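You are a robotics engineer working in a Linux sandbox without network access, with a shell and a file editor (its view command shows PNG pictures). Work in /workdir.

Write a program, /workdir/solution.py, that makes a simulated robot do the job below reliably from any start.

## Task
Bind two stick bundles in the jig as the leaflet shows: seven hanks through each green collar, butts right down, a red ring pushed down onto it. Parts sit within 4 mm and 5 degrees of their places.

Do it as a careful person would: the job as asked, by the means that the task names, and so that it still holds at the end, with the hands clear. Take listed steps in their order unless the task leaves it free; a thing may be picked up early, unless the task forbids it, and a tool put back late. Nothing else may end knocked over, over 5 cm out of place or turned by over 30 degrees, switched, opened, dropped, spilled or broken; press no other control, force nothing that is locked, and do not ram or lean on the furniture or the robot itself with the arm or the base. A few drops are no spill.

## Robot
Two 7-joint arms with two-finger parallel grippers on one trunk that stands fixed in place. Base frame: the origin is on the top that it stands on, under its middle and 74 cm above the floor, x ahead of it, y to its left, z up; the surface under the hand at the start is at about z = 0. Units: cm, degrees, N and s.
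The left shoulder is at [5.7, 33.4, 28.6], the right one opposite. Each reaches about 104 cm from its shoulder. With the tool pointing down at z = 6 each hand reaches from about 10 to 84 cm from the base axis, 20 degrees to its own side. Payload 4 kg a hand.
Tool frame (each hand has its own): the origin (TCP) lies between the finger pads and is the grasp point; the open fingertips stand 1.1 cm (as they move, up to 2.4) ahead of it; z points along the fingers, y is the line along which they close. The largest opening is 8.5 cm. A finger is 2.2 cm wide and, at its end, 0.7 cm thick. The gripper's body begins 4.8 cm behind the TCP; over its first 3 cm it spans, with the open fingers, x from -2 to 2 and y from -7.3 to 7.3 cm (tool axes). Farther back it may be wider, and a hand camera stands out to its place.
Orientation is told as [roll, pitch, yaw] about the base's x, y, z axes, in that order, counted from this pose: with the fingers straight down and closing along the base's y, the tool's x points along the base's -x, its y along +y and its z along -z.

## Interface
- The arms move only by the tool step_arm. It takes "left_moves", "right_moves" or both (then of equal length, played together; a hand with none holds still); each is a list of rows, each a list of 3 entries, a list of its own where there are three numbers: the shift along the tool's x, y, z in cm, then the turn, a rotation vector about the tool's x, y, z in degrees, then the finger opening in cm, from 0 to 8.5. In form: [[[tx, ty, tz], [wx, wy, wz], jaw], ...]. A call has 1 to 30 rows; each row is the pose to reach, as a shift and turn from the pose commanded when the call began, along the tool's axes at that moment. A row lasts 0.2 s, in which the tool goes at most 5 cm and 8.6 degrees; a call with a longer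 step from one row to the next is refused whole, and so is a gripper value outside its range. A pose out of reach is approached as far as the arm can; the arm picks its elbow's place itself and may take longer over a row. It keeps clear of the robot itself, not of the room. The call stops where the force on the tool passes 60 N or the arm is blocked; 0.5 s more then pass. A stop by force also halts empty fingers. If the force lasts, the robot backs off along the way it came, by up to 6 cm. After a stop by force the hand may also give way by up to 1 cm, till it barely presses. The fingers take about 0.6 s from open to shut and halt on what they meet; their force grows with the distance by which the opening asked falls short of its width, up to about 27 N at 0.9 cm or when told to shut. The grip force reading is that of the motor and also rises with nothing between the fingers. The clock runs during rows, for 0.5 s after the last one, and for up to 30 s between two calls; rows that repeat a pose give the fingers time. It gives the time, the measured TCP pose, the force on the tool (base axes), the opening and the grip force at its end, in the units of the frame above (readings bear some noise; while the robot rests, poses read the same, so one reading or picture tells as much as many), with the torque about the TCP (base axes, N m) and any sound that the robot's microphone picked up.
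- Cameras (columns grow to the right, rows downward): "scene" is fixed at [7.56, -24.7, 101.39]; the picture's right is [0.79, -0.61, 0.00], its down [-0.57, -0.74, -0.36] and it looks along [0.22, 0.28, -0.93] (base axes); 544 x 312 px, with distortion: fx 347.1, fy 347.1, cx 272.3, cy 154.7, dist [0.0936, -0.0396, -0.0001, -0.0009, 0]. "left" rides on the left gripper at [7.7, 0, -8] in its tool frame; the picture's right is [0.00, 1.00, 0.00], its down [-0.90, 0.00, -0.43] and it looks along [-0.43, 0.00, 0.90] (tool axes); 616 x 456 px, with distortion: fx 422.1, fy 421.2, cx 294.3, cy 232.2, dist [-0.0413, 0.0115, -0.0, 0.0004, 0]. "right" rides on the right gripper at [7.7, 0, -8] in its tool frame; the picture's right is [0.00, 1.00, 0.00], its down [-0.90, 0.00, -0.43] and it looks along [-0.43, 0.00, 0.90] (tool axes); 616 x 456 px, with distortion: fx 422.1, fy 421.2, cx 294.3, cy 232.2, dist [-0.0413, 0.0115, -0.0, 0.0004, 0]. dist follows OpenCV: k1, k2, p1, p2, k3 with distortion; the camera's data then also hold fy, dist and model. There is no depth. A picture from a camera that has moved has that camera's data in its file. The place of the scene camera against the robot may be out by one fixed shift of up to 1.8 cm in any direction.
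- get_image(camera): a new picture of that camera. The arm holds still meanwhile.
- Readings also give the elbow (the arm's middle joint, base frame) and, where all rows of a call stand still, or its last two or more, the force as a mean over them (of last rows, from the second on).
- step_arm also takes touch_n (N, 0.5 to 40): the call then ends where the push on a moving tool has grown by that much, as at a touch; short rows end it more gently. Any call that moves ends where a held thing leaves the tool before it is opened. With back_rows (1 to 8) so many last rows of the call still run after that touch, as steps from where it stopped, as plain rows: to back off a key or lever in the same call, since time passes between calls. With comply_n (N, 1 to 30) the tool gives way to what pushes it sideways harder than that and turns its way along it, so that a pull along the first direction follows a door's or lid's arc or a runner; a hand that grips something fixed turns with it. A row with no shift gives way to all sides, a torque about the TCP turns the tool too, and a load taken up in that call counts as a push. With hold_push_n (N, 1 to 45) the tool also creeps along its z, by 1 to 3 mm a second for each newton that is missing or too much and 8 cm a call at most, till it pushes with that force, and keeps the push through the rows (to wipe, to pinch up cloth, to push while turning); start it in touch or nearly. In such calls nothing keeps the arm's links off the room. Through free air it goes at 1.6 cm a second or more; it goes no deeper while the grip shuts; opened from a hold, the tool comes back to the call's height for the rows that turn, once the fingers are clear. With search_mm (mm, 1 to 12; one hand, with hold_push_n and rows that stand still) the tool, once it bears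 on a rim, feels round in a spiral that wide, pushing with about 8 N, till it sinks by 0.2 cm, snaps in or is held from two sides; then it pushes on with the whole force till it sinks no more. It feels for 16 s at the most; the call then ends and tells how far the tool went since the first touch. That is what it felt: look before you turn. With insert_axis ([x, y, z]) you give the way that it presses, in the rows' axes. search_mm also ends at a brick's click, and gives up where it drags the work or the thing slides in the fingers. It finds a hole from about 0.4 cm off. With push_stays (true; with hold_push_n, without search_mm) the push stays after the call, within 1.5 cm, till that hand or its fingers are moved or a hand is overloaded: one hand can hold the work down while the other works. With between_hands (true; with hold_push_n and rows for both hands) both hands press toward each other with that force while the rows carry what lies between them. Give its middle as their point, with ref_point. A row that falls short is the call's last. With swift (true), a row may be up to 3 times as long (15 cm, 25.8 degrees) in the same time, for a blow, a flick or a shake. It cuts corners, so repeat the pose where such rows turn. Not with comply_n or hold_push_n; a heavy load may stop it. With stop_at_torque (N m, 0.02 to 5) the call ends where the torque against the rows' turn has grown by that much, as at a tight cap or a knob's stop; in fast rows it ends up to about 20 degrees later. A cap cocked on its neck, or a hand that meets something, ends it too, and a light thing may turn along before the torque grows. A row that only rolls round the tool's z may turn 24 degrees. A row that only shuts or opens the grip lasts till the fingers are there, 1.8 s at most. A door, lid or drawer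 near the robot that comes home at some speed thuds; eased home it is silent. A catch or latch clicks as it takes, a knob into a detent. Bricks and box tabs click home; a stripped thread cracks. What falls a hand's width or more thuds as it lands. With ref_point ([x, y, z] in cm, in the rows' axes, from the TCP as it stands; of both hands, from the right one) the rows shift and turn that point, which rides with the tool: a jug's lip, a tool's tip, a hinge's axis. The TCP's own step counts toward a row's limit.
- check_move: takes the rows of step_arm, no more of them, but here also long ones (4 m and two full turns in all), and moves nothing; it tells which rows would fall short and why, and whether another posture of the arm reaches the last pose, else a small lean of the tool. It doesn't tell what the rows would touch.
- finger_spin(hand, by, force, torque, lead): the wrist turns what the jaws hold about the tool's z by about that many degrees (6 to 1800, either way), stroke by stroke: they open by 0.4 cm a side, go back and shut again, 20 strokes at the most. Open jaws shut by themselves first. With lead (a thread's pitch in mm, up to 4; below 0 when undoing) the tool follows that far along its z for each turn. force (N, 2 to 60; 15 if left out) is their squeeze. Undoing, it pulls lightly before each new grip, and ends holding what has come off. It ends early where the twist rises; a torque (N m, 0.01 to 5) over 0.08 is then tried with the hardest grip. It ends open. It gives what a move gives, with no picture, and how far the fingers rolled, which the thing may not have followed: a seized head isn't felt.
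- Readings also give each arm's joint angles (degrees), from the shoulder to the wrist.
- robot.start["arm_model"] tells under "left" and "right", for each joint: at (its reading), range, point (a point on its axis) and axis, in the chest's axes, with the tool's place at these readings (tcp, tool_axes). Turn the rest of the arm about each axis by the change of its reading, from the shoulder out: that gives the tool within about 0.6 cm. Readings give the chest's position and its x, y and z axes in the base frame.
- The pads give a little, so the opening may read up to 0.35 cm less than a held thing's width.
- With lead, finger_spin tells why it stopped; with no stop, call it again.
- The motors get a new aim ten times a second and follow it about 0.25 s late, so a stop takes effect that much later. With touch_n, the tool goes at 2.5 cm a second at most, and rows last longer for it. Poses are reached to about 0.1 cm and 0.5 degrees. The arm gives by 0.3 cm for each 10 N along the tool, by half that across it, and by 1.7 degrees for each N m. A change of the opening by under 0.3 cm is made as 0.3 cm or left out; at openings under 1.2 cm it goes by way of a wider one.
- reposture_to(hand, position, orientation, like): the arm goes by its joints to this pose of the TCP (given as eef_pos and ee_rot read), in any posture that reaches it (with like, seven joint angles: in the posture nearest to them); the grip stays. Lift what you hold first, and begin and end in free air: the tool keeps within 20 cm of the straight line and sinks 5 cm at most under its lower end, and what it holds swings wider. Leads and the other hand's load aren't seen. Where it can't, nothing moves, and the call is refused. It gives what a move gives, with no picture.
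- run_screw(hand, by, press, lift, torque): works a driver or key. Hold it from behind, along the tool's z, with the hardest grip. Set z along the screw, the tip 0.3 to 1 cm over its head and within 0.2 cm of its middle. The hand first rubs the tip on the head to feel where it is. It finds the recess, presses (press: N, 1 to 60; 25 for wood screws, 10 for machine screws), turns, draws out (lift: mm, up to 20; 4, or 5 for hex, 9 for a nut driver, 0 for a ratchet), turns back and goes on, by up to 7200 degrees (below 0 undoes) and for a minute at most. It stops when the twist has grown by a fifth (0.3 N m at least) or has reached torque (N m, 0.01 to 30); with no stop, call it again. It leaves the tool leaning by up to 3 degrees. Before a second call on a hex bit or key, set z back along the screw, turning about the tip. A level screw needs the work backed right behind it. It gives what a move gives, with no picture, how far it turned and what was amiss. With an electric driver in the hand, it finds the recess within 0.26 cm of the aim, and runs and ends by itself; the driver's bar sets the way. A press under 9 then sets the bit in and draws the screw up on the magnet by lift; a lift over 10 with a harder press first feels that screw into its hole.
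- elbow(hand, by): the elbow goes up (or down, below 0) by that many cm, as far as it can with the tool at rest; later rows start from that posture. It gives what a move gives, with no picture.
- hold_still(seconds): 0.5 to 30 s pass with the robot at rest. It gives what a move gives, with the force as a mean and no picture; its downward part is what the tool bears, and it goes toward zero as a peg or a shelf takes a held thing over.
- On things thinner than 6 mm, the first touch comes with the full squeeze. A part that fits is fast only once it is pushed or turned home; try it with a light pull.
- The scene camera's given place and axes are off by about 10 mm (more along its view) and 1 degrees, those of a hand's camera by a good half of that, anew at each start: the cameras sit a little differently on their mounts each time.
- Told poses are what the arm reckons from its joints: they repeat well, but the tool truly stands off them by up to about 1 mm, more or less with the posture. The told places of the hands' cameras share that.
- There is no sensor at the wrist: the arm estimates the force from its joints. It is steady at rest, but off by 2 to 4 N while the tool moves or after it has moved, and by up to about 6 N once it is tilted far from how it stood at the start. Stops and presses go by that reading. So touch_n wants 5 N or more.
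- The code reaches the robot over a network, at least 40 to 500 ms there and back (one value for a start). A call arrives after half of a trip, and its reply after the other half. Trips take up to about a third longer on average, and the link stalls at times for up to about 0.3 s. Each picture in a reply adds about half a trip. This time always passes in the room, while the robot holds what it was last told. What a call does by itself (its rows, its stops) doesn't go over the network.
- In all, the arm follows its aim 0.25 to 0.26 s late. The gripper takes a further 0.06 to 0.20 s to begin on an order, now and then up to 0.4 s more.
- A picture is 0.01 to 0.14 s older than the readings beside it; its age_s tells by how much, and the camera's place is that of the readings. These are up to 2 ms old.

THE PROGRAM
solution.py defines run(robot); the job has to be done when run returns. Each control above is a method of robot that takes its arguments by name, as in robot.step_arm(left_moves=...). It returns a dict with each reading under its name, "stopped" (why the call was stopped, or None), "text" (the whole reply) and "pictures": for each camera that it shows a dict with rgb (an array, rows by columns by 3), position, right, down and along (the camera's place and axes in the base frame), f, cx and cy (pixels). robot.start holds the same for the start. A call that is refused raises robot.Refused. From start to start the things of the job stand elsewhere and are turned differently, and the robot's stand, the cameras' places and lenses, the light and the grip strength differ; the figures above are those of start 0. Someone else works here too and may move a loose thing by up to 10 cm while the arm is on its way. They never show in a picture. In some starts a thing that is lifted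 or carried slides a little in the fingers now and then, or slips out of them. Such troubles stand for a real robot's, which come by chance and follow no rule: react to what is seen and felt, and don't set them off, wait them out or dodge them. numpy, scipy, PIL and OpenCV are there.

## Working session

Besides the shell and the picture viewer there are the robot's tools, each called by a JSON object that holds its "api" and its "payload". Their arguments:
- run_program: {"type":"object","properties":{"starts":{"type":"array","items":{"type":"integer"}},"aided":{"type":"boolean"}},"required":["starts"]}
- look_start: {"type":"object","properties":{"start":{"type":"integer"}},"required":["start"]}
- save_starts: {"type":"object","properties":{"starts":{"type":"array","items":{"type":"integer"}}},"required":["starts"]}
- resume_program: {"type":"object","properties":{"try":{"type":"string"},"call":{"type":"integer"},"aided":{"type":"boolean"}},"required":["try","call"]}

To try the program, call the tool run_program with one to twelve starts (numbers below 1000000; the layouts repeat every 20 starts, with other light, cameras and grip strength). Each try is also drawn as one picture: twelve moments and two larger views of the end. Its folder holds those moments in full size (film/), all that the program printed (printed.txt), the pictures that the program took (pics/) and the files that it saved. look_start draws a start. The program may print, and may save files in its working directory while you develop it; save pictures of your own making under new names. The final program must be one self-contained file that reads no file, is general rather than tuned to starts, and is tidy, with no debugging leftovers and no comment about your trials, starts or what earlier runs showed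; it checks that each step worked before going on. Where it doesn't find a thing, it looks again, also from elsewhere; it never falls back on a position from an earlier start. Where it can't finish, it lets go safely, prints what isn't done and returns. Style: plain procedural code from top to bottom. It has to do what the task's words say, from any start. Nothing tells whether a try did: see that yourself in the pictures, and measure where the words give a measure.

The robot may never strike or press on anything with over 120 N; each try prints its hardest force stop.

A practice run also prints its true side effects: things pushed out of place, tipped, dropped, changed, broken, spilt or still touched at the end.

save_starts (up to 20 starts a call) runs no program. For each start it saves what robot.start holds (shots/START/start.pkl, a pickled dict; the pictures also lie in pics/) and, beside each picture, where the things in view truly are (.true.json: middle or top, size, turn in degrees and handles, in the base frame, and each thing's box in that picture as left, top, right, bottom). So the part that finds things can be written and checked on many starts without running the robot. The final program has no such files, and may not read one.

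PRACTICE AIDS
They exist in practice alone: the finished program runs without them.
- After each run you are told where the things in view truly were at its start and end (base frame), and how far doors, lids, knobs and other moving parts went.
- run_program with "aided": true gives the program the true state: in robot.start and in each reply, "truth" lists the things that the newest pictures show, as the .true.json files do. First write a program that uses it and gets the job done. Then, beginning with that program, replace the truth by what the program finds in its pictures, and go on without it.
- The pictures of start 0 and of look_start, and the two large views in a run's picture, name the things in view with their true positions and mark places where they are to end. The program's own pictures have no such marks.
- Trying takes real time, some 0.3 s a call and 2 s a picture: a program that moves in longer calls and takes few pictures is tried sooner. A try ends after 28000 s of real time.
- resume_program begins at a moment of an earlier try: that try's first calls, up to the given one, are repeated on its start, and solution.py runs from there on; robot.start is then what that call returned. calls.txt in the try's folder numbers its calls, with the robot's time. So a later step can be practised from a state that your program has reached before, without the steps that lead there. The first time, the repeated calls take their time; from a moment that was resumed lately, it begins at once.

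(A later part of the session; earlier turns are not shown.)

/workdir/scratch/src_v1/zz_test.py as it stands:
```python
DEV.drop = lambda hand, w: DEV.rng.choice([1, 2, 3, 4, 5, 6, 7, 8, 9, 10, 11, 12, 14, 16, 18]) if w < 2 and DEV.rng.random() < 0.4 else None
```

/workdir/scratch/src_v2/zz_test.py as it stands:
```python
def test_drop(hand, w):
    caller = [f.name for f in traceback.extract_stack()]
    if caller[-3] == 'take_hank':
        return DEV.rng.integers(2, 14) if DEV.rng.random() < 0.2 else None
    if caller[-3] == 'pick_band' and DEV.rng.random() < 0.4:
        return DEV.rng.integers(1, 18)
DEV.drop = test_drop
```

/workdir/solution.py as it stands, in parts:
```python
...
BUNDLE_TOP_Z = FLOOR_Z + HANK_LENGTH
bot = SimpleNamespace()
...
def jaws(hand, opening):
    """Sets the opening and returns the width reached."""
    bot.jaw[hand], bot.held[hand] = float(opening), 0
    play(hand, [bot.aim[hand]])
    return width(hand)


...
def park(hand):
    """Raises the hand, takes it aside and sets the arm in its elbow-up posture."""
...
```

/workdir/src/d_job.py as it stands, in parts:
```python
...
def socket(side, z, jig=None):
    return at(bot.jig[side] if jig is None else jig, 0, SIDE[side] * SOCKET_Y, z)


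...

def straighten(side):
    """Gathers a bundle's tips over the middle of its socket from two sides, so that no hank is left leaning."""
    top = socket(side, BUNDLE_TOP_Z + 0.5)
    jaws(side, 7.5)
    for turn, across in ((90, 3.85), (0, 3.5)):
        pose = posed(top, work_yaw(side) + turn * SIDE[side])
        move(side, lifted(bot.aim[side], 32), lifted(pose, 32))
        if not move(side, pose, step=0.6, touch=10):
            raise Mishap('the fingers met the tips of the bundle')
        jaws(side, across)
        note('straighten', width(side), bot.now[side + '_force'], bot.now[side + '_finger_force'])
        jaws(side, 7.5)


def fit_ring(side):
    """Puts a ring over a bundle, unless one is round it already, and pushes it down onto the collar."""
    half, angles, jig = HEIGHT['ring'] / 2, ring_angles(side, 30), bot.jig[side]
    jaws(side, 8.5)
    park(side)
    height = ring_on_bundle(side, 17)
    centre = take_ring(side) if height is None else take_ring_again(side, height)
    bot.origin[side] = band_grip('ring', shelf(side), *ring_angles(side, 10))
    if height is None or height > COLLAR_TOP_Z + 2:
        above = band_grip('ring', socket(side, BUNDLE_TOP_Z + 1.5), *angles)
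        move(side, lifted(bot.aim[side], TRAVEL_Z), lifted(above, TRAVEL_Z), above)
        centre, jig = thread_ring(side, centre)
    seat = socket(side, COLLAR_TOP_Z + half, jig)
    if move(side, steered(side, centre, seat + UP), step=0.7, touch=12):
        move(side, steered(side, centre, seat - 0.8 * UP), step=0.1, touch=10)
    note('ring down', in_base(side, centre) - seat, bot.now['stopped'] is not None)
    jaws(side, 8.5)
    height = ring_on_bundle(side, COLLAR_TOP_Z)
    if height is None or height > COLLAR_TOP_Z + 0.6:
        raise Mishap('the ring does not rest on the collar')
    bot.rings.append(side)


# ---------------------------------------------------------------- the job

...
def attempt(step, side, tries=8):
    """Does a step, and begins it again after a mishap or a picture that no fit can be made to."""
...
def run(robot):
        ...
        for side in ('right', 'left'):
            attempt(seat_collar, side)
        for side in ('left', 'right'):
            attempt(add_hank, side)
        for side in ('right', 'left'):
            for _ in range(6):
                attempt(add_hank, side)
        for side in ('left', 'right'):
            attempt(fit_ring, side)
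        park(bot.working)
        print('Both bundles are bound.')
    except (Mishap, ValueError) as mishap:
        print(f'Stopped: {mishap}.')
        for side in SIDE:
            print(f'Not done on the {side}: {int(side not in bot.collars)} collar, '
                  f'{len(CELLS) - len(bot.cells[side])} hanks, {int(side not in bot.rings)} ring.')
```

```bash
cd /workdir; cat scratch/final.py; cat src/z_dev.py; cat scratch/ev.sh; cat scratch/off.py; ls runs | tail -5
```

```text
"""Builds the final file: no dev parts, no notes."""
import glob, re
text=''.join(open(f).read() for f in sorted(glob.glob('/workdir/src/[a-d]*_*.py')))
lines=text.split('\n'); out=[]
for i,l in enumerate(lines):
    if l.lstrip().startswith('note('):
        ind=len(l)-len(l.lstrip()); nxt=lines[i+1]
        if out[-1].rstrip().endswith(':') and len(nxt)-len(nxt.lstrip())<ind:
            assert out[-1].lstrip().startswith('if '), out[-1]
            out.pop()
        continue
    out.append(l)
open('/workdir/solution.py','w').write('\n'.join(out))


import builtins, traceback, pickle, base64, os
np.set_printoptions(precision=2, suppress=True, linewidth=200)
LOG, STATES, SHOTS = [], {}, []
DEV = SimpleNamespace(countdown=None, resume=None, body=None, drop=lambda hand, w: None, rng=None, first=0)
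def note(*a):
    LOG.append(f"{bot.now['clock']:6.1f} " + ' '.join(str(np.round(x, 2) if isinstance(x, (float, np.floating)) else x) for x in a))
def snapshot(label=''):
    STATES[bot.robot.n] = pickle.dumps({k: v for k, v in vars(bot).items() if k not in ('robot', 'now')})
    LOG.append(f"       # state {bot.robot.n} {label}")
class Spy:
    def __init__(self, robot): self.robot = robot; self.n = DEV.first
    def __getattr__(self, name):
        f = getattr(self.robot, name)
        if not callable(f) or name == 'Refused': return f
        def call(**k):
            h = k.get('hand') or ('left' if 'left_moves' in k else 'right')
            rows, dropped = k.get(h + '_moves'), False
            if name == 'step_arm' and DEV.countdown is not None and DEV.countdown[0] == h:
                if not bot.held[h]: DEV.countdown = None
                elif DEV.countdown[1] < len(rows):
                    i = DEV.countdown[1]; DEV.countdown = None; dropped = True
                    k[h + '_moves'] = rows[:i] + [[r[0], r[1], bot.held[h] + 1.0] for r in rows[i:i + 2]]
                else: DEV.countdown = (h, DEV.countdown[1] - len(rows))
            r = f(**k); self.n += 1
            if dropped:
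                r = dict(f(**{h + '_moves': [[[0, 0, 0], [0, 0, 0], 0]]})); self.n += 1
                r['stopped'] = 'test drop'; note('EVENT test drop', h, r[h + '_eef_pos'])
            if name == 'get_image':
                LOG.append(f"       #{self.n} pic {k['camera']}")
                SHOTS.append(dict(n=self.n, camera=k['camera'], position=r['pictures'][k['camera']]['position'], truth=r.get('truth'), state=pickle.dumps({k: v for k, v in vars(bot).items() if k not in ('robot', 'now')}), now={k: v for k, v in bot.now.items() if k not in ('pictures', 'truth', 'text', 'arm_model')}))
            elif name == 'check_move': pass
            else:
                heard = [l for l in r['text'].split('\n') if l.startswith('heard')]
                LOG.append(f"       #{self.n} {name[:4]} {h} t{r['clock']} {r[h + '_eef_pos']} {r[h + '_ee_rot']} F{r[h + '_force']} w{r[h + '_gripper_width']} q{np.round(r[h + '_joint angles']).astype(int)} e{np.round(r[h + '_elbow']).astype(int)} {(r['stopped'] or '')[:110]} {heard or ''}")
            return r
        return call
real_grasp = grasp
def grasp(hand, *a, **k):
    real_grasp(hand, *a, **k)
    rows = DEV.drop(hand, bot.held[hand])
    DEV.countdown = None if rows is None else (hand, int(rows))
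real_attempt = attempt
def attempt(step, *a, **k):
    snapshot(f'{step.__name__} {a}')
    return real_attempt(step, *a, **k)
real_run = run
def run(robot):
    DEV.rng = np.random.default_rng(int(abs(sum(robot.start['left_eef_pos']) + robot.start['pictures']['scene']['rgb'].sum() if 'scene' in robot.start.get('pictures', {}) else 1)))
    try:
        if DEV.resume:
            bot.robot, bot.now = Spy(robot), robot.start
            vars(bot).update(pickle.loads(base64.b64decode(DEV.resume)))
            DEV.body()
        else:
            real_run(Spy(robot))
    except Exception:
        LOG.append(traceback.format_exc()); print(traceback.format_exc()[-400:])
    finally:
        open('log.txt', 'w').write('\n'.join(LOG) + '\n')
        pickle.dump(STATES, open('states.pkl', 'wb')); pickle.dump(SHOTS, open('shots.pkl', 'wb'))
#!/bin/sh
for d in /workdir/runs/$1*; do echo "== $(basename $d) $(tail -1 $d/printed.txt)"; grep -v '^ *#' $d/log.txt | python3 -c "
import sys,re
for l in sys.stdin:
    w=l.split()
    if len(w)<2: continue
    n=[float(x) for x in re.findall(r'-?\d+\.?\d*',l)]
    show=False
    if any(k in l for k in ('MISHAP','Error','Refused','EVENT','ASTRAY')): show='slipped' not in l or not test
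    elif 'CHECK' in l: l=l[:20]+l[l.find('(row'):]; show=False
    elif w[1]=='hank' and w[2]=='in': show='False' in l
    elif w[1]=='hank' and w[2]=='stayed': show=True
    elif w[1]=='hank': show=abs(n[1])>.9 or abs(n[2])>.6 or abs(n[4])>.5 or min(n[-2:])<6
    elif w[1]=='collar': show=max(abs(n[1]),abs(n[2]))>.12
    elif w[1]=='thread': show='False' in l
    elif w[1]=='ring': show=w[2]=='down' and abs(n[3])>.3 or w[2]=='height' and n[2]>.2 and abs(n[1]-6.5)>.4
    elif w[1]=='held': show=abs(n[4])>4 or n[5]<.6
    elif w[1]=='pick': show=n[-1]<.65 or n[6]<1
    test='test drop' in l
    if show: print(re.sub(r' +',' ',l.rstrip().replace('EVENT ','').replace('array','').replace('MISHAP','!').replace(',',''))[:130])
"; done
import glob, json, sys, cv2, numpy as np
np.set_printoptions(precision=2, suppress=True, linewidth=200)
def note(*a): print(*[np.round(x,2) if isinstance(x,(float,np.floating)) else x for x in a])
for f in sorted(glob.glob('/workdir/src/[a-y]*_*.py')): exec(compile(open(f).read(), f, 'exec'))
bot.mount={'left':np.zeros(6),'right':np.zeros(6)}
def load(f):
    d=json.load(open(f[:-4]+'.json')); d['rgb']=cv2.imread(f)[:,:,::-1].copy()
    p=prepare(d,'left' if 'left' in f.split('/')[-1] else 'right'); p.name=f; return p
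def files(run,hand=''): return [f for f in sorted(glob.glob(f'/workdir/runs/{run}/pics/*{hand}.png'),key=lambda f:int(f.split('/')[-1].split('_')[0])) if '/000_' not in f]
def overlay(p,X,sc=2,col=(0,255,0),im=None):
    if im is None: im=cv2.resize(p.shot['rgb'][:,:,::-1],None,fx=sc,fy=sc,interpolation=cv2.INTER_CUBIC)
    U=X if np.iscomplexobj(X) else project(p,np.reshape(X,(-1,3)))
    for u in np.ravel(U):
        if abs(u)<3000: cv2.circle(im,(int(((u.real+.5)*sc-.5)*16),int(((u.imag+.5)*sc-.5)*16)),14,col,-1,cv2.LINE_AA,4)
    return im
def sheet(ims,cols,out='/workdir/scratch/a.png'):
    H=max(i.shape[0] for i in ims);W=max(i.shape[1] for i in ims)
    ims=[cv2.copyMakeBorder(i,0,H-i.shape[0],0,W-i.shape[1],0) for i in ims]
    while len(ims)%cols: ims.append(np.zeros_like(ims[0]))
    cv2.imwrite(out,np.vstack([np.hstack(ims[i:i+cols]) for i in range(0,len(ims),cols)]))
import pickle
def shot_at(run,n):
    """the picture of call n, with bot set to the state at that time"""
    shots=pickle.load(open(f'/workdir/runs/{run}/shots.pkl','rb'))
    i=[s['n'] for s in shots].index(n); s=shots[i]
    vars(bot).update(pickle.loads(s['state'])); bot.now=s['now']
    fs=[f for f in files(run,s['camera']) if np.allclose(json.load(open(f[:-4]+'.json'))['position'],s['position'],atol=.02)]
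    p=load(fs[0] if len(fs)==1 else min(fs,key=lambda f:abs(files(run).index(f)-i))); p.truth=s['truth']; return p
import re
def pic_before(run,t):
    """number of the last picture before the note at time t, and the numbers of that note"""
    n=None
    for l in open(f'/workdir/runs/{run}/log.txt'):
        m=re.match(r' *#(\d+) pic',l)
        if m: n=int(m.group(1))
        if l.strip().startswith(str(t)) and 'refine' not in l: return n,[float(x) for x in re.findall(r'-?\d+\.?\d*(?:e-?\d+)?',l)][1:]
029_start145
029_start146
029_start147
029_start148
030_start143
```

```bash
cd /workdir; rm src/zz_test.py; python3 - <<'E'
p='src/d_job.py'; s=open(p).read()
s=s.replace("""    top = socket(side, BUNDLE_TOP_Z + 0.5)
    jaws(side, 7.5)
""","""    top = socket(side, BUNDLE_TOP_Z + 0.5)
    park(side)
    jaws(side, 7.5)
""")
s=s.replace("""            attempt(fit_ring, side)
        park(bot.working)
""","""            attempt(fit_ring, side)
            attempt(straighten, side)
        park(bot.working)
""")
# keep straighten after fit_ring in the file
i=s.index("def straighten(side):"); j=s.index("def fit_ring(side):"); k=s.index("# ---------------------------------------------------------------- the job")
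s=s[:i]+s[j:k]+s[i:j]+s[k:]
open(p,'w').write(s)
E
./build.sh; grep -n "straighten" solution.py; python3 - <<'E'
import json
print(open('/workdir/start0/pics/000_scene.json').read()[:300])
E
```

```text
1431:def straighten(side):
1442:        note('straighten', width(side), bot.now[side + '_force'], bot.now[side + '_finger_force'])
1494:            attempt(straighten, side)
{"position": [7.56, -24.7, 101.39], "right": [0.794, -0.6079, 0.0], "down": [-0.5675, -0.7412, -0.3586], "along": [0.218, 0.2847, -0.9335], "f": 347.1, "cx": 272.3, "cy": 154.7, "fy": 347.1, "dist": [0.0936, -0.0396, -0.0001, -0.0009, 0], "model": "radial", "age_s": 0.055}
```

View /workdir/start0/pics/000_scene.png

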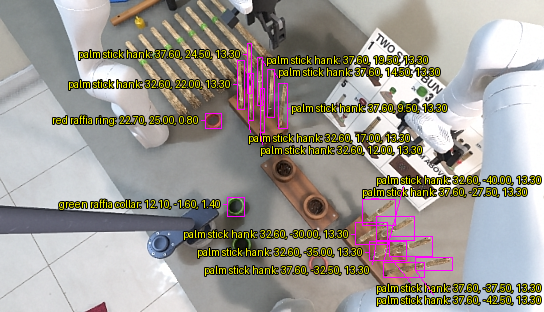

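{"api": "run_program", "payload": {"starts": [149,150,151,152,153,154,155,156,157,160]}}

```text
start 149: the program ran to its end; ended at 827 s after 436 calls; force stops 0; side effects: none; picture: runs/031_start149/film.png
truly, at the start (base frame, cm): palm stick hank middle [42.6, 44.5, 13.3], turned -90.0 degrees; palm stick hank middle [42.6, 39.5, 13.3], turned -90.0 degrees; palm stick hank middle [42.6, 34.5, 13.3], turned -90.0 degrees; palm stick hank middle [42.6, 29.5, 13.3], turned -90.0 degrees; palm stick hank middle [37.6, 42.0, 13.3], turned -90.0 degrees; palm stick hank middle [37.6, 37.0, 13.3], turned -90.0 degrees; palm stick hank middle [37.6, 32.0, 13.3], turned -90.0 degrees; green raffia collar middle [20.7, 14.5, 1.4], turned 12.0 degrees; red raffia ring middle [26.3, 38.0, 0.8], turned 51.0 degrees; palm stick hank middle [42.6, -7.5, 13.3], turned -90.0 degrees; palm stick hank middle [42.6, -12.5, 13.3], turned -90.0 degrees; palm stick hank middle [42.6, -17.5, 13.3], turned -90.0 degrees; palm stick hank middle [42.6, -22.5, 13.3], turned -90.0 degrees; palm stick hank middle [37.6, -10.0, 13.3], turned -90.0 degrees; palm stick hank middle [37.6, -15.0, 13.3], turned -90.0 degrees; palm stick hank middle [37.6, -20.0, 13.3], turned -90.0 degrees
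truly, at the end (base frame, cm): palm stick hank middle [33.3, 18.7, 13.7], turned -90.0 degrees; palm stick hank middle [34.5, 19.3, 13.7], turned -90.0 degrees; palm stick hank middle [35.7, 18.6, 13.7], turned -90.0 degrees; palm stick hank middle [34.5, 18.1, 13.7], turned -90.0 degrees; palm stick hank middle [33.3, 17.3, 13.7], turned -90.0 degrees; palm stick hank middle [34.6, 16.8, 13.7], turned -89.0 degrees; palm stick hank middle [35.7, 17.4, 13.7], turned -90.0 degrees; green raffia collar middle [34.5, 18.0, 4.8], turned 12.0 degrees; red raffia ring middle [34.5, 17.9, 7.0], turned -8.0 degrees; palm stick hank middle [34.5, 4.0, 13.7], turned -90.0 degrees; palm stick hank middle [35.6, 3.4, 13.7], turned -90.0 degrees; palm stick hank middle [34.5, 2.7, 13.7], turned -90.0 degrees; palm stick hank middle [33.4, 3.3, 13.7], turned -90.0 degrees; palm stick hank middle [35.5, 4.7, 13.7], turned -90.0 degrees; palm stick hank middle [34.5, 5.4, 13.7], turned -90.0 degrees; palm stick hank middle [33.5, 4.6, 13.7], turned -90.0 degrees
Both bundles are bound.

start 150: the program ran to its end; ended at 880 s after 429 calls; force stops 0; side effects: none; picture: runs/031_start150/film.png
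truly, at the start (base frame, cm): palm stick hank middle [42.6, 34.5, 13.3], turned -90.0 degrees; palm stick hank middle [42.6, 29.5, 13.3], turned -90.0 degrees; palm stick hank middle [42.6, 24.5, 13.3], turned -90.0 degrees; palm stick hank middle [42.6, 19.5, 13.3], turned -90.0 degrees; palm stick hank middle [37.6, 32.0, 13.3], turned -90.0 degrees; palm stick hank middle [37.6, 27.0, 13.3], turned -90.0 degrees; palm stick hank middle [37.6, 22.0, 13.3], turned -90.0 degrees; green raffia collar middle [27.4, 16.4, 1.4], turned 4.0 degrees; red raffia ring middle [24.8, 33.3, 0.8], turned 91.0 degrees; palm stick hank middle [42.6, -17.5, 13.3], turned -90.0 degrees; palm stick hank middle [42.6, -22.5, 13.3], turned -90.0 degrees; palm stick hank middle [42.6, -27.5, 13.3], turned -90.0 degrees; palm stick hank middle [42.6, -32.5, 13.3], turned -90.0 degrees; palm stick hank middle [37.6, -20.0, 13.3], turned -90.0 degrees; palm stick hank middle [37.6, -25.0, 13.3], turned -90.0 degrees; palm stick hank middle [37.6, -30.0, 13.3], turned -90.0 degrees
truly, at the end (base frame, cm): palm stick hank middle [33.3, 8.7, 13.7], turned -90.0 degrees; palm stick hank middle [34.5, 9.4, 13.7], turned -90.0 degrees; palm stick hank middle [35.7, 8.7, 13.7], turned -90.0 degrees; palm stick hank middle [34.5, 8.0, 13.7], turned -90.0 degrees; palm stick hank middle [33.3, 7.3, 13.7], turned -90.0 degrees; palm stick hank middle [35.8, 7.3, 13.7], turned -90.0 degrees; green raffia collar middle [34.5, 8.0, 4.8], turned -11.0 degrees; red raffia ring middle [34.5, 8.0, 7.0], turned -164.0 degrees; palm stick hank middle [34.5, -6.0, 13.7], turned -90.0 degrees; palm stick hank middle [35.6, -6.7, 13.7], turned -90.0 degrees; palm stick hank middle [33.3, -6.7, 13.7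], turned -90.0 degrees; palm stick hank middle [35.7, -5.3, 13.7], turned -90.0 degrees; palm stick hank middle [34.5, -4.6, 13.7], turned -90.0 degrees; palm stick hank middle [33.3, -5.3, 13.7], turned -90.0 degrees; green raffia collar middle [34.5, -6.1, 4.8], turned -132.0 degrees; red raffia ring middle [34.5, -6.0, 7.0], turned 128.0 degrees
Both bundles are bound.

start 151: the program ran to its end; ended at 843 s after 428 calls; force stops 0; side effects: none; picture: runs/031_start151/film.png
truly, at the start (base frame, cm): palm stick hank middle [42.6, 34.5, 13.3], turned -90.0 degrees; palm stick hank middle [42.6, 29.5, 13.3], turned -90.0 degrees; palm stick hank middle [42.6, 24.5, 13.3], turned -90.0 degrees; palm stick hank middle [42.6, 19.5, 13.3], turned -90.0 degrees; palm stick hank middle [37.6, 32.0, 13.3], turned -90.0 degrees; palm stick hank middle [37.6, 27.0, 13.3], turned -90.0 degrees; palm stick hank middle [37.6, 22.0, 13.3], turned -90.0 degrees; green raffia collar middle [25.9, 19.6, 1.4], turned 148.0 degrees; red raffia ring middle [17.6, 23.3, 0.8], turned 8.0 degrees; palm stick hank middle [42.6, -17.5, 13.3], turned -90.0 degrees; palm stick hank middle [42.6, -22.5, 13.3], turned -90.0 degrees; palm stick hank middle [42.6, -27.5, 13.3], turned -90.0 degrees; palm stick hank middle [42.6, -32.5, 13.3], turned -90.0 degrees; palm stick hank middle [37.6, -20.0, 13.3], turned -90.0 degrees; palm stick hank middle [37.6, -25.0, 13.3], turned -90.0 degrees; palm stick hank middle [37.6, -30.0, 13.3], turned -90.0 degrees
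truly, at the end (base frame, cm): palm stick hank middle [33.4, 8.7, 13.7], turned -90.0 degrees; palm stick hank middle [34.5, 9.3, 13.7], turned -90.0 degrees; palm stick hank middle [35.5, 8.6, 13.7], turned -89.0 degrees; palm stick hank middle [34.5, 8.0, 13.7], turned -90.0 degrees; palm stick hank middle [33.4, 7.4, 13.7], turned -90.0 degrees; palm stick hank middle [34.5, 6.7, 13.7], turned -90.0 degrees; palm stick hank middle [35.6, 7.3, 13.7], turned -90.0 degrees; green raffia collar middle [34.5, 7.9, 4.8], turned 150.0 degrees; red raffia ring middle [34.4, 7.9, 7.0], turned -88.0 degrees; palm stick hank middle [34.5, -6.0, 13.7], turned -90.0 degrees; palm stick hank middle [35.7, -6.6, 13.7], turned -90.0 degrees; palm stick hank middle [34.5, -7.4, 13.7], turned -90.0 degrees; palm stick hank middle [33.3, -6.6, 13.7], turned -90.0 degrees; palm stick hank middle [35.7, -5.3, 13.7], turned -90.0 degrees; palm stick hank middle [34.5, -4.6, 13.7], turned -90.0 degrees; palm stick hank middle [33.4, -5.4, 13.7], turned -90.0 degrees
Both bundles are bound.

start 152: the program ran to its end; ended at 977 s after 446 calls; force stops 0; side effects: none; picture: runs/031_start152/film.png
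truly, at the start (base frame, cm): palm stick hank middle [37.6, 29.5, 13.3], turned -90.0 degrees; palm stick hank middle [37.6, 24.5, 13.3], turned -90.0 degrees; palm stick hank middle [37.6, 19.5, 13.3], turned -90.0 degrees; palm stick hank middle [37.6, 14.5, 13.3], turned -90.0 degrees; palm stick hank middle [32.6, 27.0, 13.3], turned -90.0 degrees; palm stick hank middle [32.6, 22.0, 13.3], turned -90.0 degrees; palm stick hank middle [32.6, 17.0, 13.3], turned -90.0 degrees; green raffia collar middle [18.8, 5.8, 1.4], turned -14.0 degrees; red raffia ring middle [23.2, 16.0, 0.8], turned 104.0 degrees; palm stick hank middle [37.6, -22.5, 13.3], turned -90.0 degrees; palm stick hank middle [37.6, -27.5, 13.3], turned -90.0 degrees; palm stick hank middle [37.6, -32.5, 13.3], turned -90.0 degrees; palm stick hank middle [37.6, -37.5, 13.3], turned -90.0 degrees; palm stick hank middle [32.6, -25.0, 13.3], turned -90.0 degrees; palm stick hank middle [32.6, -30.0, 13.3], turned -90.0 degrees; palm stick hank middle [32.6, -35.0, 13.3], turned -90.0 degrees
truly, at the end (base frame, cm): palm stick hank middle [28.5, 3.6, 13.7], turned -92.0 degrees; palm stick hank middle [29.5, 4.3, 13.7], turned -90.0 degrees; palm stick hank middle [30.6, 3.6, 13.7], turned -90.0 degrees; palm stick hank middle [29.6, 2.9, 13.7], turned -90.0 degrees; palm stick hank middle [28.5, 2.4, 13.7], turned -90.0 degrees; palm stick hank middle [29.5, 1.7, 13.7], turned -90.0 degrees; palm stick hank middle [30.7, 2.3, 13.7], turned -90.0 degrees; green raffia collar middle [29.5, 3.0, 4.8], turned 15.0 degrees; red raffia ring middle [29.5, 3.0, 7.0], turned 29.0 degrees; palm stick hank middle [29.5, -11.0, 13.7], turned -90.0 degrees; palm stick hank middle [30.7, -11.7, 13.7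], turned -90.0 degrees; palm stick hank middle [29.5, -12.3, 13.7], turned -90.0 degrees; palm stick hank middle [28.3, -11.7, 13.7], turned -90.0 degrees; palm stick hank middle [30.7, -10.3, 13.7], turned -92.0 degrees; palm stick hank middle [29.5, -9.6, 13.7], turned -90.0 degrees; palm stick hank middle [28.3, -10.3, 13.7], turned -90.0 degrees
Both bundles are bound.

start 153: the program ran to its end; ended at 1246 s after 558 calls; force stops 0; side effects: none; picture: runs/031_start153/film.png
truly, at the start (base frame, cm): palm stick hank middle [42.6, 24.5, 13.3], turned -90.0 degrees; palm stick hank middle [42.6, 19.5, 13.3], turned -90.0 degrees; palm stick hank middle [42.6, 14.5, 13.3], turned -90.0 degrees; palm stick hank middle [42.6, 9.5, 13.3], turned -90.0 degrees; palm stick hank middle [37.6, 22.0, 13.3], turned -90.0 degrees; palm stick hank middle [37.6, 17.0, 13.3], turned -90.0 degrees; palm stick hank middle [37.6, 12.0, 13.3], turned -90.0 degrees; green raffia collar middle [14.8, -3.5, 1.4], turned -100.0 degrees; red raffia ring middle [13.7, 17.3, 0.8], turned 157.0 degrees; palm stick hank middle [42.6, -27.5, 13.3], turned -90.0 degrees; palm stick hank middle [42.6, -32.5, 13.3], turned -90.0 degrees; palm stick hank middle [42.6, -37.5, 13.3], turned -90.0 degrees; palm stick hank middle [42.6, -42.5, 13.3], turned -90.0 degrees; palm stick hank middle [37.6, -30.0, 13.3], turned -90.0 degrees; palm stick hank middle [37.6, -35.0, 13.3], turned -90.0 degrees; palm stick hank middle [37.6, -40.0, 13.3], turned -90.0 degrees
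truly, at the end (base frame, cm): palm stick hank middle [33.3, -1.4, 13.7], turned -90.0 degrees; palm stick hank middle [34.5, -0.6, 13.7], turned -90.0 degrees; palm stick hank middle [35.7, -1.3, 13.7], turned -90.0 degrees; palm stick hank middle [34.5, -2.0, 13.7], turned -90.0 degrees; palm stick hank middle [33.3, -2.7, 13.7], turned -90.0 degrees; palm stick hank middle [34.5, -3.2, 13.7], turned -90.0 degrees; palm stick hank middle [35.6, -2.7, 13.7], turned -91.0 degrees; green raffia collar middle [34.5, -1.9, 4.8], turned -129.0 degrees; red raffia ring middle [34.5, -1.9, 7.0], turned -8.0 degrees; palm stick hank middle [34.5, -16.0, 13.7], turned -90.0 degrees; palm stick hank middle [35.7, -16.6, 13.7], turned -90.0 degrees; palm stick hank middle [34.5, -17.3, 13.7], turned -90.0 degrees; palm stick hank middle [33.2, -16.7, 13.7], turned -90.0 degrees; palm stick hank middle [35.7, -15.3, 13.7], turned 90.0 degrees; palm stick hank middle [34.5, -14.6, 13.7], turned -90.0 degrees; palm stick hank middle [33.4, -15.4, 13.7], turned -90.0 degrees
Both bundles are bound.

start 154: the program ran to its end; ended at 630 s after 299 calls; force stops 0; side effects: none; picture: runs/031_start154/film.png
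truly, at the start (base frame, cm): palm stick hank middle [42.6, 34.5, 13.3], turned -90.0 degrees; palm stick hank middle [42.6, 29.5, 13.3], turned -90.0 degrees; palm stick hank middle [42.6, 24.5, 13.3], turned -90.0 degrees; palm stick hank middle [42.6, 19.5, 13.3], turned -90.0 degrees; palm stick hank middle [37.6, 32.0, 13.3], turned -90.0 degrees; palm stick hank middle [37.6, 27.0, 13.3], turned -90.0 degrees; palm stick hank middle [37.6, 22.0, 13.3], turned -90.0 degrees; green raffia collar middle [14.1, 10.4, 1.4], turned 4.0 degrees; red raffia ring middle [20.1, 29.0, 0.8], turned -149.0 degrees; palm stick hank middle [42.6, -17.5, 13.3], turned -90.0 degrees; palm stick hank middle [42.6, -22.5, 13.3], turned -90.0 degrees; palm stick hank middle [42.6, -27.5, 13.3], turned -90.0 degrees; palm stick hank middle [42.6, -32.5, 13.3], turned -90.0 degrees; palm stick hank middle [37.6, -20.0, 13.3], turned -90.0 degrees; palm stick hank middle [37.6, -25.0, 13.3], turned -90.0 degrees; palm stick hank middle [37.6, -30.0, 13.3], turned -90.0 degrees
truly, at the end (base frame, cm): palm stick hank middle [42.6, 34.5, 13.3], turned -90.0 degrees; palm stick hank middle [42.6, 29.5, 13.3], turned -90.0 degrees; palm stick hank middle [42.6, 24.5, 13.3], turned -90.0 degrees; palm stick hank middle [42.6, 19.5, 13.3], turned -90.0 degrees; palm stick hank middle [37.6, 32.0, 13.3], turned -90.0 degrees; palm stick hank middle [37.6, 27.0, 13.3], turned -90.0 degrees; palm stick hank middle [37.6, 22.0, 13.3], turned -90.0 degrees; green raffia collar middle [34.6, -6.0, 4.8], turned 79.0 degrees; red raffia ring middle [20.1, 29.0, 0.8], turned -149.0 degrees; palm stick hank middle [42.6, -17.5, 13.3], turned -90.0 degrees; palm stick hank middle [42.6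, -22.5, 13.3], turned -90.0 degrees; palm stick hank middle [42.6, -27.5, 13.3], turned -90.0 degrees; palm stick hank middle [42.6, -32.5, 13.3], turned -90.0 degrees; palm stick hank middle [37.6, -20.0, 13.3], turned -90.0 degrees; palm stick hank middle [37.6, -25.0, 13.3], turned -90.0 degrees; palm stick hank middle [37.6, -30.0, 13.3], turned -90.0 degrees
Stopped: there is no clear way to the part.
Not done on the left: 1 collar, 7 hanks, 1 ring.
Not done on the right: 0 collar, 7 hanks, 1 ring.

start 155: the program ran to its end; ended at 802 s after 432 calls; force stops 0; side effects: none; picture: runs/031_start155/film.png
truly, at the start (base frame, cm): palm stick hank middle [42.6, 24.5, 13.3], turned -90.0 degrees; palm stick hank middle [42.6, 19.5, 13.3], turned -90.0 degrees; palm stick hank middle [42.6, 14.5, 13.3], turned -90.0 degrees; palm stick hank middle [42.6, 9.5, 13.3], turned -90.0 degrees; palm stick hank middle [37.6, 22.0, 13.3], turned -90.0 degrees; palm stick hank middle [37.6, 17.0, 13.3], turned -90.0 degrees; palm stick hank middle [37.6, 12.0, 13.3], turned -90.0 degrees; green raffia collar middle [21.8, -5.6, 1.4], turned 129.0 degrees; red raffia ring middle [18.8, 11.7, 0.8], turned -30.0 degrees; palm stick hank middle [42.6, -27.5, 13.3], turned -90.0 degrees; palm stick hank middle [42.6, -32.5, 13.3], turned -90.0 degrees; palm stick hank middle [42.6, -37.5, 13.3], turned -90.0 degrees; palm stick hank middle [42.6, -42.5, 13.3], turned -90.0 degrees; palm stick hank middle [37.6, -30.0, 13.3], turned -90.0 degrees; palm stick hank middle [37.6, -35.0, 13.3], turned -90.0 degrees; palm stick hank middle [37.6, -40.0, 13.3], turned -90.0 degrees
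truly, at the end (base frame, cm): palm stick hank middle [33.4, -1.3, 13.7], turned -90.0 degrees; palm stick hank middle [34.5, -0.6, 13.7], turned -90.0 degrees; palm stick hank middle [35.7, -1.3, 13.7], turned -90.0 degrees; palm stick hank middle [34.5, -2.0, 13.7], turned -90.0 degrees; palm stick hank middle [33.3, -2.7, 13.7], turned -90.0 degrees; palm stick hank middle [34.5, -3.3, 13.7], turned -90.0 degrees; palm stick hank middle [35.7, -2.7, 13.7], turned -90.0 degrees; green raffia collar middle [34.5, -1.9, 4.8], turned 129.0 degrees; red raffia ring middle [34.5, -1.9, 7.0], turned -135.0 degrees; palm stick hank middle [34.5, -16.0, 13.7], turned -90.0 degrees; palm stick hank middle [35.6, -16.6, 13.7], turned -90.0 degrees; palm stick hank middle [34.5, -17.3, 13.7], turned -90.0 degrees; palm stick hank middle [33.4, -16.7, 13.7], turned -90.0 degrees; palm stick hank middle [35.8, -15.3, 13.7], turned -90.0 degrees; palm stick hank middle [34.5, -14.6, 13.7], turned -90.0 degrees; palm stick hank middle [33.3, -15.3, 13.7], turned -90.0 degrees
Both bundles are bound.

start 156: the program ran to its end; ended at 1179 s after 588 calls; force stops 0; side effects: none; picture: runs/031_start156/film.png
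truly, at the start (base frame, cm): palm stick hank middle [42.6, 24.5, 13.3], turned -90.0 degrees; palm stick hank middle [42.6, 19.5, 13.3], turned -90.0 degrees; palm stick hank middle [42.6, 14.5, 13.3], turned -90.0 degrees; palm stick hank middle [42.6, 9.5, 13.3], turned -90.0 degrees; palm stick hank middle [37.6, 22.0, 13.3], turned -90.0 degrees; palm stick hank middle [37.6, 17.0, 13.3], turned -90.0 degrees; palm stick hank middle [37.6, 12.0, 13.3], turned -90.0 degrees; green raffia collar middle [25.8, 8.9, 1.4], turned -56.0 degrees; red raffia ring middle [20.2, 19.3, 0.8], turned -44.0 degrees; palm stick hank middle [42.6, -27.5, 13.3], turned -90.0 degrees; palm stick hank middle [42.6, -32.5, 13.3], turned -90.0 degrees; palm stick hank middle [42.6, -37.5, 13.3], turned -90.0 degrees; palm stick hank middle [42.6, -42.5, 13.3], turned -90.0 degrees; palm stick hank middle [37.6, -30.0, 13.3], turned -90.0 degrees; palm stick hank middle [37.6, -35.0, 13.3], turned -90.0 degrees; palm stick hank middle [37.6, -40.0, 13.3], turned -90.0 degrees
truly, at the end (base frame, cm): palm stick hank middle [33.3, -1.3, 13.7], turned -90.0 degrees; palm stick hank middle [34.5, -0.5, 13.7], turned -90.0 degrees; palm stick hank middle [35.7, -1.3, 13.7], turned -88.0 degrees; palm stick hank middle [34.5, -2.0, 13.7], turned -90.0 degrees; palm stick hank middle [33.3, -2.7, 13.7], turned -90.0 degrees; palm stick hank middle [34.5, -3.4, 13.7], turned -90.0 degrees; palm stick hank middle [35.7, -2.7, 13.7], turned -90.0 degrees; green raffia collar middle [34.5, -1.9, 4.8], turned -60.0 degrees; red raffia ring middle [34.5, -2.0, 7.0], turned 60.0 degrees; palm stick hank middle [34.5, -16.0, 13.7], turned -90.0 degrees; palm stick hank middle [35.7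, -16.7, 13.7], turned -92.0 degrees; palm stick hank middle [34.5, -17.4, 13.7], turned -60.0 degrees; palm stick hank middle [33.4, -16.7, 13.7], turned -90.0 degrees; palm stick hank middle [35.7, -15.2, 13.7], turned -90.0 degrees; palm stick hank middle [34.5, -14.6, 13.7], turned -90.0 degrees; palm stick hank middle [33.3, -15.3, 13.7], turned -90.0 degrees
Both bundles are bound.

start 157: the program ran to its end; ended at 815 s after 440 calls; force stops 0; side effects: none; picture: runs/031_start157/film.png
truly, at the start (base frame, cm): palm stick hank middle [42.6, 44.5, 13.3], turned -90.0 degrees; palm stick hank middle [42.6, 39.5, 13.3], turned -90.0 degrees; palm stick hank middle [42.6, 34.5, 13.3], turned -90.0 degrees; palm stick hank middle [42.6, 29.5, 13.3], turned -90.0 degrees; palm stick hank middle [37.6, 42.0, 13.3], turned -90.0 degrees; palm stick hank middle [37.6, 37.0, 13.3], turned -90.0 degrees; palm stick hank middle [37.6, 32.0, 13.3], turned -90.0 degrees; green raffia collar middle [23.4, 9.0, 1.4], turned -109.0 degrees; red raffia ring middle [25.4, 28.6, 0.8], turned -130.0 degrees; palm stick hank middle [42.6, -7.5, 13.3], turned -90.0 degrees; palm stick hank middle [42.6, -12.5, 13.3], turned -90.0 degrees; palm stick hank middle [42.6, -17.5, 13.3], turned -90.0 degrees; palm stick hank middle [42.6, -22.5, 13.3], turned -90.0 degrees; palm stick hank middle [37.6, -10.0, 13.3], turned -90.0 degrees; palm stick hank middle [37.6, -15.0, 13.3], turned -90.0 degrees; palm stick hank middle [37.6, -20.0, 13.3], turned -90.0 degrees
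truly, at the end (base frame, cm): palm stick hank middle [33.3, 18.7, 13.7], turned -90.0 degrees; palm stick hank middle [34.5, 19.4, 13.7], turned -89.0 degrees; palm stick hank middle [35.7, 18.7, 13.7], turned -88.0 degrees; palm stick hank middle [34.5, 18.0, 13.7], turned -90.0 degrees; palm stick hank middle [33.3, 17.3, 13.7], turned -89.0 degrees; palm stick hank middle [35.7, 17.3, 13.7], turned -86.0 degrees; green raffia collar middle [34.5, 17.9, 4.8], turned -109.0 degrees; red raffia ring middle [34.5, 18.0, 7.0], turned -120.0 degrees; palm stick hank middle [34.5, 4.0, 13.7], turned -90.0 degrees; palm stick hank middle [35.7, 3.3, 13.7], turned -91.0 degrees; palm stick hank middle [33.4, 3.3, 13.7], turned -90.0 degrees; palm stick hank middle [35.7, 4.7, 13.7], turned -91.0 degrees; palm stick hank middle [34.5, 5.4, 13.7], turned -90.0 degrees; palm stick hank middle [33.3, 4.7, 13.7], turned -90.0 degrees; green raffia collar middle [34.5, 4.0, 4.8], turned -61.0 degrees; red raffia ring middle [34.5, 4.0, 7.0], turned 0.0 degrees
Both bundles are bound.

start 160: the program ran to its end; ended at 861 s after 439 calls; force stops 0; side effects: none; picture: runs/031_start160/film.png
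truly, at the start (base frame, cm): palm stick hank middle [37.6, 24.5, 13.3], turned -90.0 degrees; palm stick hank middle [37.6, 19.5, 13.3], turned -90.0 degrees; palm stick hank middle [37.6, 14.5, 13.3], turned -90.0 degrees; palm stick hank middle [37.6, 9.5, 13.3], turned -90.0 degrees; palm stick hank middle [32.6, 22.0, 13.3], turned -90.0 degrees; palm stick hank middle [32.6, 17.0, 13.3], turned -90.0 degrees; palm stick hank middle [32.6, 12.0, 13.3], turned -90.0 degrees; green raffia collar middle [12.1, -1.6, 1.4], turned 6.0 degrees; red raffia ring middle [22.7, 25.0, 0.8], turned -13.0 degrees; palm stick hank middle [37.6, -27.5, 13.3], turned -90.0 degrees; palm stick hank middle [37.6, -32.5, 13.3], turned -90.0 degrees; palm stick hank middle [37.6, -37.5, 13.3], turned -90.0 degrees; palm stick hank middle [37.6, -42.5, 13.3], turned -90.0 degrees; palm stick hank middle [32.6, -30.0, 13.3], turned -90.0 degrees; palm stick hank middle [32.6, -35.0, 13.3], turned -90.0 degrees; palm stick hank middle [32.6, -40.0, 13.3], turned -90.0 degrees
truly, at the end (base frame, cm): palm stick hank middle [28.3, -1.3, 13.7], turned -90.0 degrees; palm stick hank middle [29.5, -0.6, 13.7], turned -90.0 degrees; palm stick hank middle [30.8, -1.3, 13.7], turned -91.0 degrees; palm stick hank middle [29.5, -2.0, 13.7], turned -90.0 degrees; palm stick hank middle [28.3, -2.7, 13.7], turned -90.0 degrees; palm stick hank middle [30.6, -2.7, 13.7], turned -90.0 degrees; green raffia collar middle [29.5, -2.0, 4.8], turned -39.0 degrees; red raffia ring middle [29.5, -2.0, 7.0], turned -74.0 degrees; palm stick hank middle [29.6, -16.0, 13.7], turned -90.0 degrees; palm stick hank middle [30.7, -16.7, 13.7], turned -90.0 degrees; palm stick hank middle [28.4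, -16.6, 13.7], turned -88.0 degrees; palm stick hank middle [30.7, -15.4, 13.7], turned -90.0 degrees; palm stick hank middle [29.5, -14.6, 13.7], turned -90.0 degrees; palm stick hank middle [28.4, -15.4, 13.7], turned -90.0 degrees; green raffia collar middle [29.4, -16.1, 4.8], turned -151.0 degrees; red raffia ring middle [29.4, -16.0, 7.0], turned 32.0 degrees
Both bundles are bound.
```

```bash
cd /workdir; sh scratch/ev.sh 031 | cut -c1-150; grep -v '^ *#' runs/031_start154/log.txt | head -50 | cut -c1-170
```

```text
== 031_start149 Both bundles are bound.
 402.9 hank [0.07 0.67 0.02 0.12] [ 0.03 -0. 0. ] [29.16 23.94 26.66]
== 031_start150 Both bundles are bound.
 823.0 held ring [-0.73 -0.13 1.53] 4.28 0.91
== 031_start151 Both bundles are bound.
== 031_start152 Both bundles are bound.
 234.4 hank in left None [ 0.16 0.14 24.54] [ 0.09 -0.15 5.56] False [-2.9 -0.2 0.1]
 419.9 hank in right 150 [ 0. -0.16 24.4 ] [-0.08 -0. 4.29] False [-1.2 0.2 1.3]
 745.7 thread 0.4 120 False [0.19 0.29 0.05] [-3.6 -1.0 4.6]
== 031_start153 Both bundles are bound.
 295.7 ! add_hank right the part slipped out of the fingers
 342.3 found (([ 3.08 -12.11 0.43]) ([ 1. -0.09 0.02]))
 905.6 ! fit_ring left the part slipped out of the fingers
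1033.5 ring down [-0.02 -0.08 -0.41] False
== 031_start154 Not done on the right: 0 collar, 7 hanks, 1 ring.
 141.1 ! seat_collar right the part slipped out of the fingers
 279.2 ! seat_collar left there is no clear way to the part
 325.8 ! seat_collar left there is no clear way to the part
 375.8 ! seat_collar left there is no clear way to the part
 427.9 ! seat_collar left there is no clear way to the part
 474.3 ! seat_collar left there is no clear way to the part
 524.0 ! seat_collar left there is no clear way to the part
 579.0 ! seat_collar left there is no clear way to the part
 624.8 ! seat_collar left there is no clear way to the part
== 031_start155 Both bundles are bound.
 590.0 held ring [-0.78 0.09 1.6 ] 4.5 1.0
 750.3 held ring [-0.76 -0.14 1.56] 4.57 1.0
== 031_start156 Both bundles are bound.
 183.4 collar [-0.08 -0.13 0. ] 0.98
 336.3 ! add_hank right the part slipped out of the fingers
 403.2 found (([ 42.49 -37.72 25.79]) ([-0.03 -0. -1. ]))
 559.5 hank [ 0.31 -1.56 0.02 0.04] [ 0.14 -0.01 0. ] [28.95 20.75 16.89]
 767.1 ! fit_ring left the fingers did not close on the part
 834.6 pick ring [23.55 22.79 2.35] [0.34 0.94 0. ] [ 0.08 -0.09 0. ] 1.0
 856.7 ! fit_ring left the ring had to be laid flat first
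== 031_start157 Both bundles are bound.
 180.8 held collar [ 0.25 -0.14 2.28] -5.7 1.0
== 031_start160 Both bundles are bound.
 797.8 held ring [-0.81 -0. 1.69] 5.28 0.98
 805.4 thread 0.4 120 False [ 0.17 -0.3 0.11] [-1.1 -0.9 2.1]
  50.9 calibrate left 12 [34.44  1.02 -0.01  0.19  0.08  0.08  0.32 -0.04  0.37] 1310 0.2
  55.6 rack 0.63 [-0. -0.  0.] 0
  55.6 refine [ 0.06 -0.02] 133 0.93
  90.7 calibrate right 12 [34.5   0.99 -0.05  0.4   0.85 -0.12  0.26  0.55 -0.04] 1322 0.2
  95.4 rack 0.58 [-0. -0.  0.] 0
  95.4 refine [-0.   -0.02] 127 0.92
 115.6 band collar [22.35 -1.62  1.  ] 5 [22.32 -0.24  1.56] [0. 0. 1.] 0.94
 115.6 band collar [14.31 10.37  2.  ] 4 [14.08 10.5   1.15] [0. 0. 1.] 0.94
 115.6 band ring [  7.07 -12.96   1.  ] 5 [  6.13 -12.91   0.76] [0. 0. 1.] 0.91
 115.6 level (array([20.14, 29.01,  0.88]), array([0., 0., 1.]), np.float64(0.5574494949494949)) tilted (array([20.15, 29.07,  0.77]), array([-0.01,  0.05,  1.  ]), np.fl
 115.6 band ring [20.27 26.9   1.  ] 2 [20.14 29.01  0.88] [0. 0. 1.] 0.56
 115.6 level (array([-8.57,  7.7 ,  1.28]), array([0., 0., 1.]), np.float64(0.13292811839323465)) tilted (array([-10.94,   8.21,  -2.73]), array([-0.8 ,  0.24,  0.55]), n
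 115.6 band ring [-7.91  7.71  1.  ] 2 [-8.57  7.7   1.28] [0. 0. 1.] 0.13
 115.6 way right 353 4 42.28 [ 22.32  -0.24   3.4  -90.     0.     0.  ] 1.0
 131.5 pick collar [22.32 -0.24  1.4 ] [0. 0. 1.] [-0.03 -0.06  0.  ] 0.9
 138.2 way right 75 4 13.0 [ 34.49  -6.01   6.8  -90.     0.     0.  ] 2.62
 141.1 MISHAP seat_collar right the part slipped out of the fingers
 172.4 band collar [16.64 10.28  4.5 ] 4 [14.1  10.49  1.2 ] [0. 0. 1.] 0.94
 172.4 level (array([18.48, 11.21,  3.05]), array([0., 0., 1.]), np.float64(0.30910165484633567)) tilted (array([18.78, 11.17,  3.13]), array([0.96, 0.17, 0.22]), np.floa
 172.4 band collar [18.17  9.89  6.5 ] 4 [18.78 11.17  3.13] [0.96 0.17 0.22] 0.77
 172.4 band ring [  6.93 -12.95   1.  ] 5 [  6.13 -12.91   0.77] [0. 0. 1.] 0.89
 172.4 level (array([20.17, 29.  ,  0.9 ]), array([0., 0., 1.]), np.float64(0.568939393939394)) tilted (array([20.12, 28.81,  1.27]), array([-0.09, -0.75,  0.66]), np.flo
 172.4 band ring [20.33 26.99  1.  ] 2 [20.17 29.    0.9 ] [0. 0. 1.] 0.57
 172.4 level (array([-10.93,   7.12,  -1.24]), array([0., 0., 1.]), np.float64(0.1144291754756871)) tilted (array([-9.58,  6.56, -2.74]), array([-0.82,  0.23,  0.52]), np
 172.4 band ring [-8.17  7.78  1.  ] 2 [-10.93   7.12  -1.24] [0. 0. 1.] 0.11
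 172.4 way right 156 4 42.28 [  14.1    10.49    3.4  -165.      0.      0.  ] 1.93
 197.7 pick collar [14.1  10.49  1.4 ] [0. 0. 1.] [-0.05 -0.08  0.  ] 0.85
 204.4 way right 75 4 13.0 [ 34.49  -6.01   6.8  -90.     0.     0.  ] 2.62
 208.9 refine [-0.03  0.01] 107 0.86
 208.9 held collar [ 0.12 -0.11  2.06] -0.97 0.88
 217.3 set collar [ 0.02 -0.02 -0.04] True
 223.4 refine [ 0.02 -0.03] 99 0.81
 223.4 collar [0.02 0.04 0.  ] 0.99
 252.6 level (array([18.8 , 11.39,  2.52]), array([0., 0., 1.]), np.float64(0.3524547803617571)) tilted (array([18.72, 11.42,  2.51]), array([0.97, 0.22, 0.05]), np.float
 252.6 band collar [18.65 11.5   3.  ] 5 [18.72 11.42  2.51] [0.97 0.22 0.05] 0.99
 252.6 level (array([34.5 , -5.91,  4.88]), array([0., 0., 1.]), np.float64(0.8260869565217391)) tilted (array([34.44, -6.09,  3.51]), array([0.75, 0.26, 0.61]), np.float
 252.6 band collar [34.66 -5.33  1.  ] 4 [34.5  -5.91  4.88] [0. 0. 1.] 0.83
 252.6 level (array([34.5 , -5.91,  4.89]), array([0., 0., 1.]), np.float64(0.8260869565217391)) tilted (array([34.58, -5.97,  4.53]), array([-0.45,  0.28,  0.85]), np.fl
 252.6 band collar [34.14 -6.47  1.  ] 4 [34.5  -5.91  4.89] [0. 0. 1.] 0.83
 252.6 band ring [  6.26 -12.61   1.5 ] 4 [  6.05 -12.92   0.71] [0. 0. 1.] 0.93
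 252.6 band ring [20.02 28.45  1.  ] 4 [20.05 29.09  0.82] [0. 0. 1.] 0.98
 279.2 MISHAP seat_collar left there is no clear way to the part
 306.6 level (array([18.8 , 11.42,  2.45]), array([0., 0., 1.]), np.float64(0.3178294573643411)) tilted (array([18.75, 11.41,  2.45]), array([0.98, 0.21, 0.04]), np.float
 306.6 band collar [18.73 11.44  3.  ] 5 [18.75 11.41  2.45] [0.98 0.21 0.04] 0.98
 306.6 level (array([34.53, -5.96,  4.85]), array([0., 0., 1.]), np.float64(0.8479524772497473)) tilted (array([34.51, -5.94,  4.89]), array([0.04, 0.01, 1.  ]), np.float
 306.6 band collar [34.52 -5.17  1.  ] 4 [34.53 -5.96  4.85] [0. 0. 1.] 0.85
 306.6 band ring [  6.3  -12.66   1.5 ] 4 [  6.02 -12.96   0.6 ] [0. 0. 1.] 0.96
 306.6 band ring [19.97 28.55  1.  ] 4 [20.07 29.09  0.81] [0. 0. 1.] 0.99
 325.8 MISHAP seat_collar left there is no clear way to the part
 353.1 level (array([18.78, 11.38,  2.46]), array([0., 0., 1.]), np.float64(0.29560723514211884)) tilted (array([18.73, 11.4 ,  2.35]), array([0.98, 0.22, 0.05]), np.floa
```

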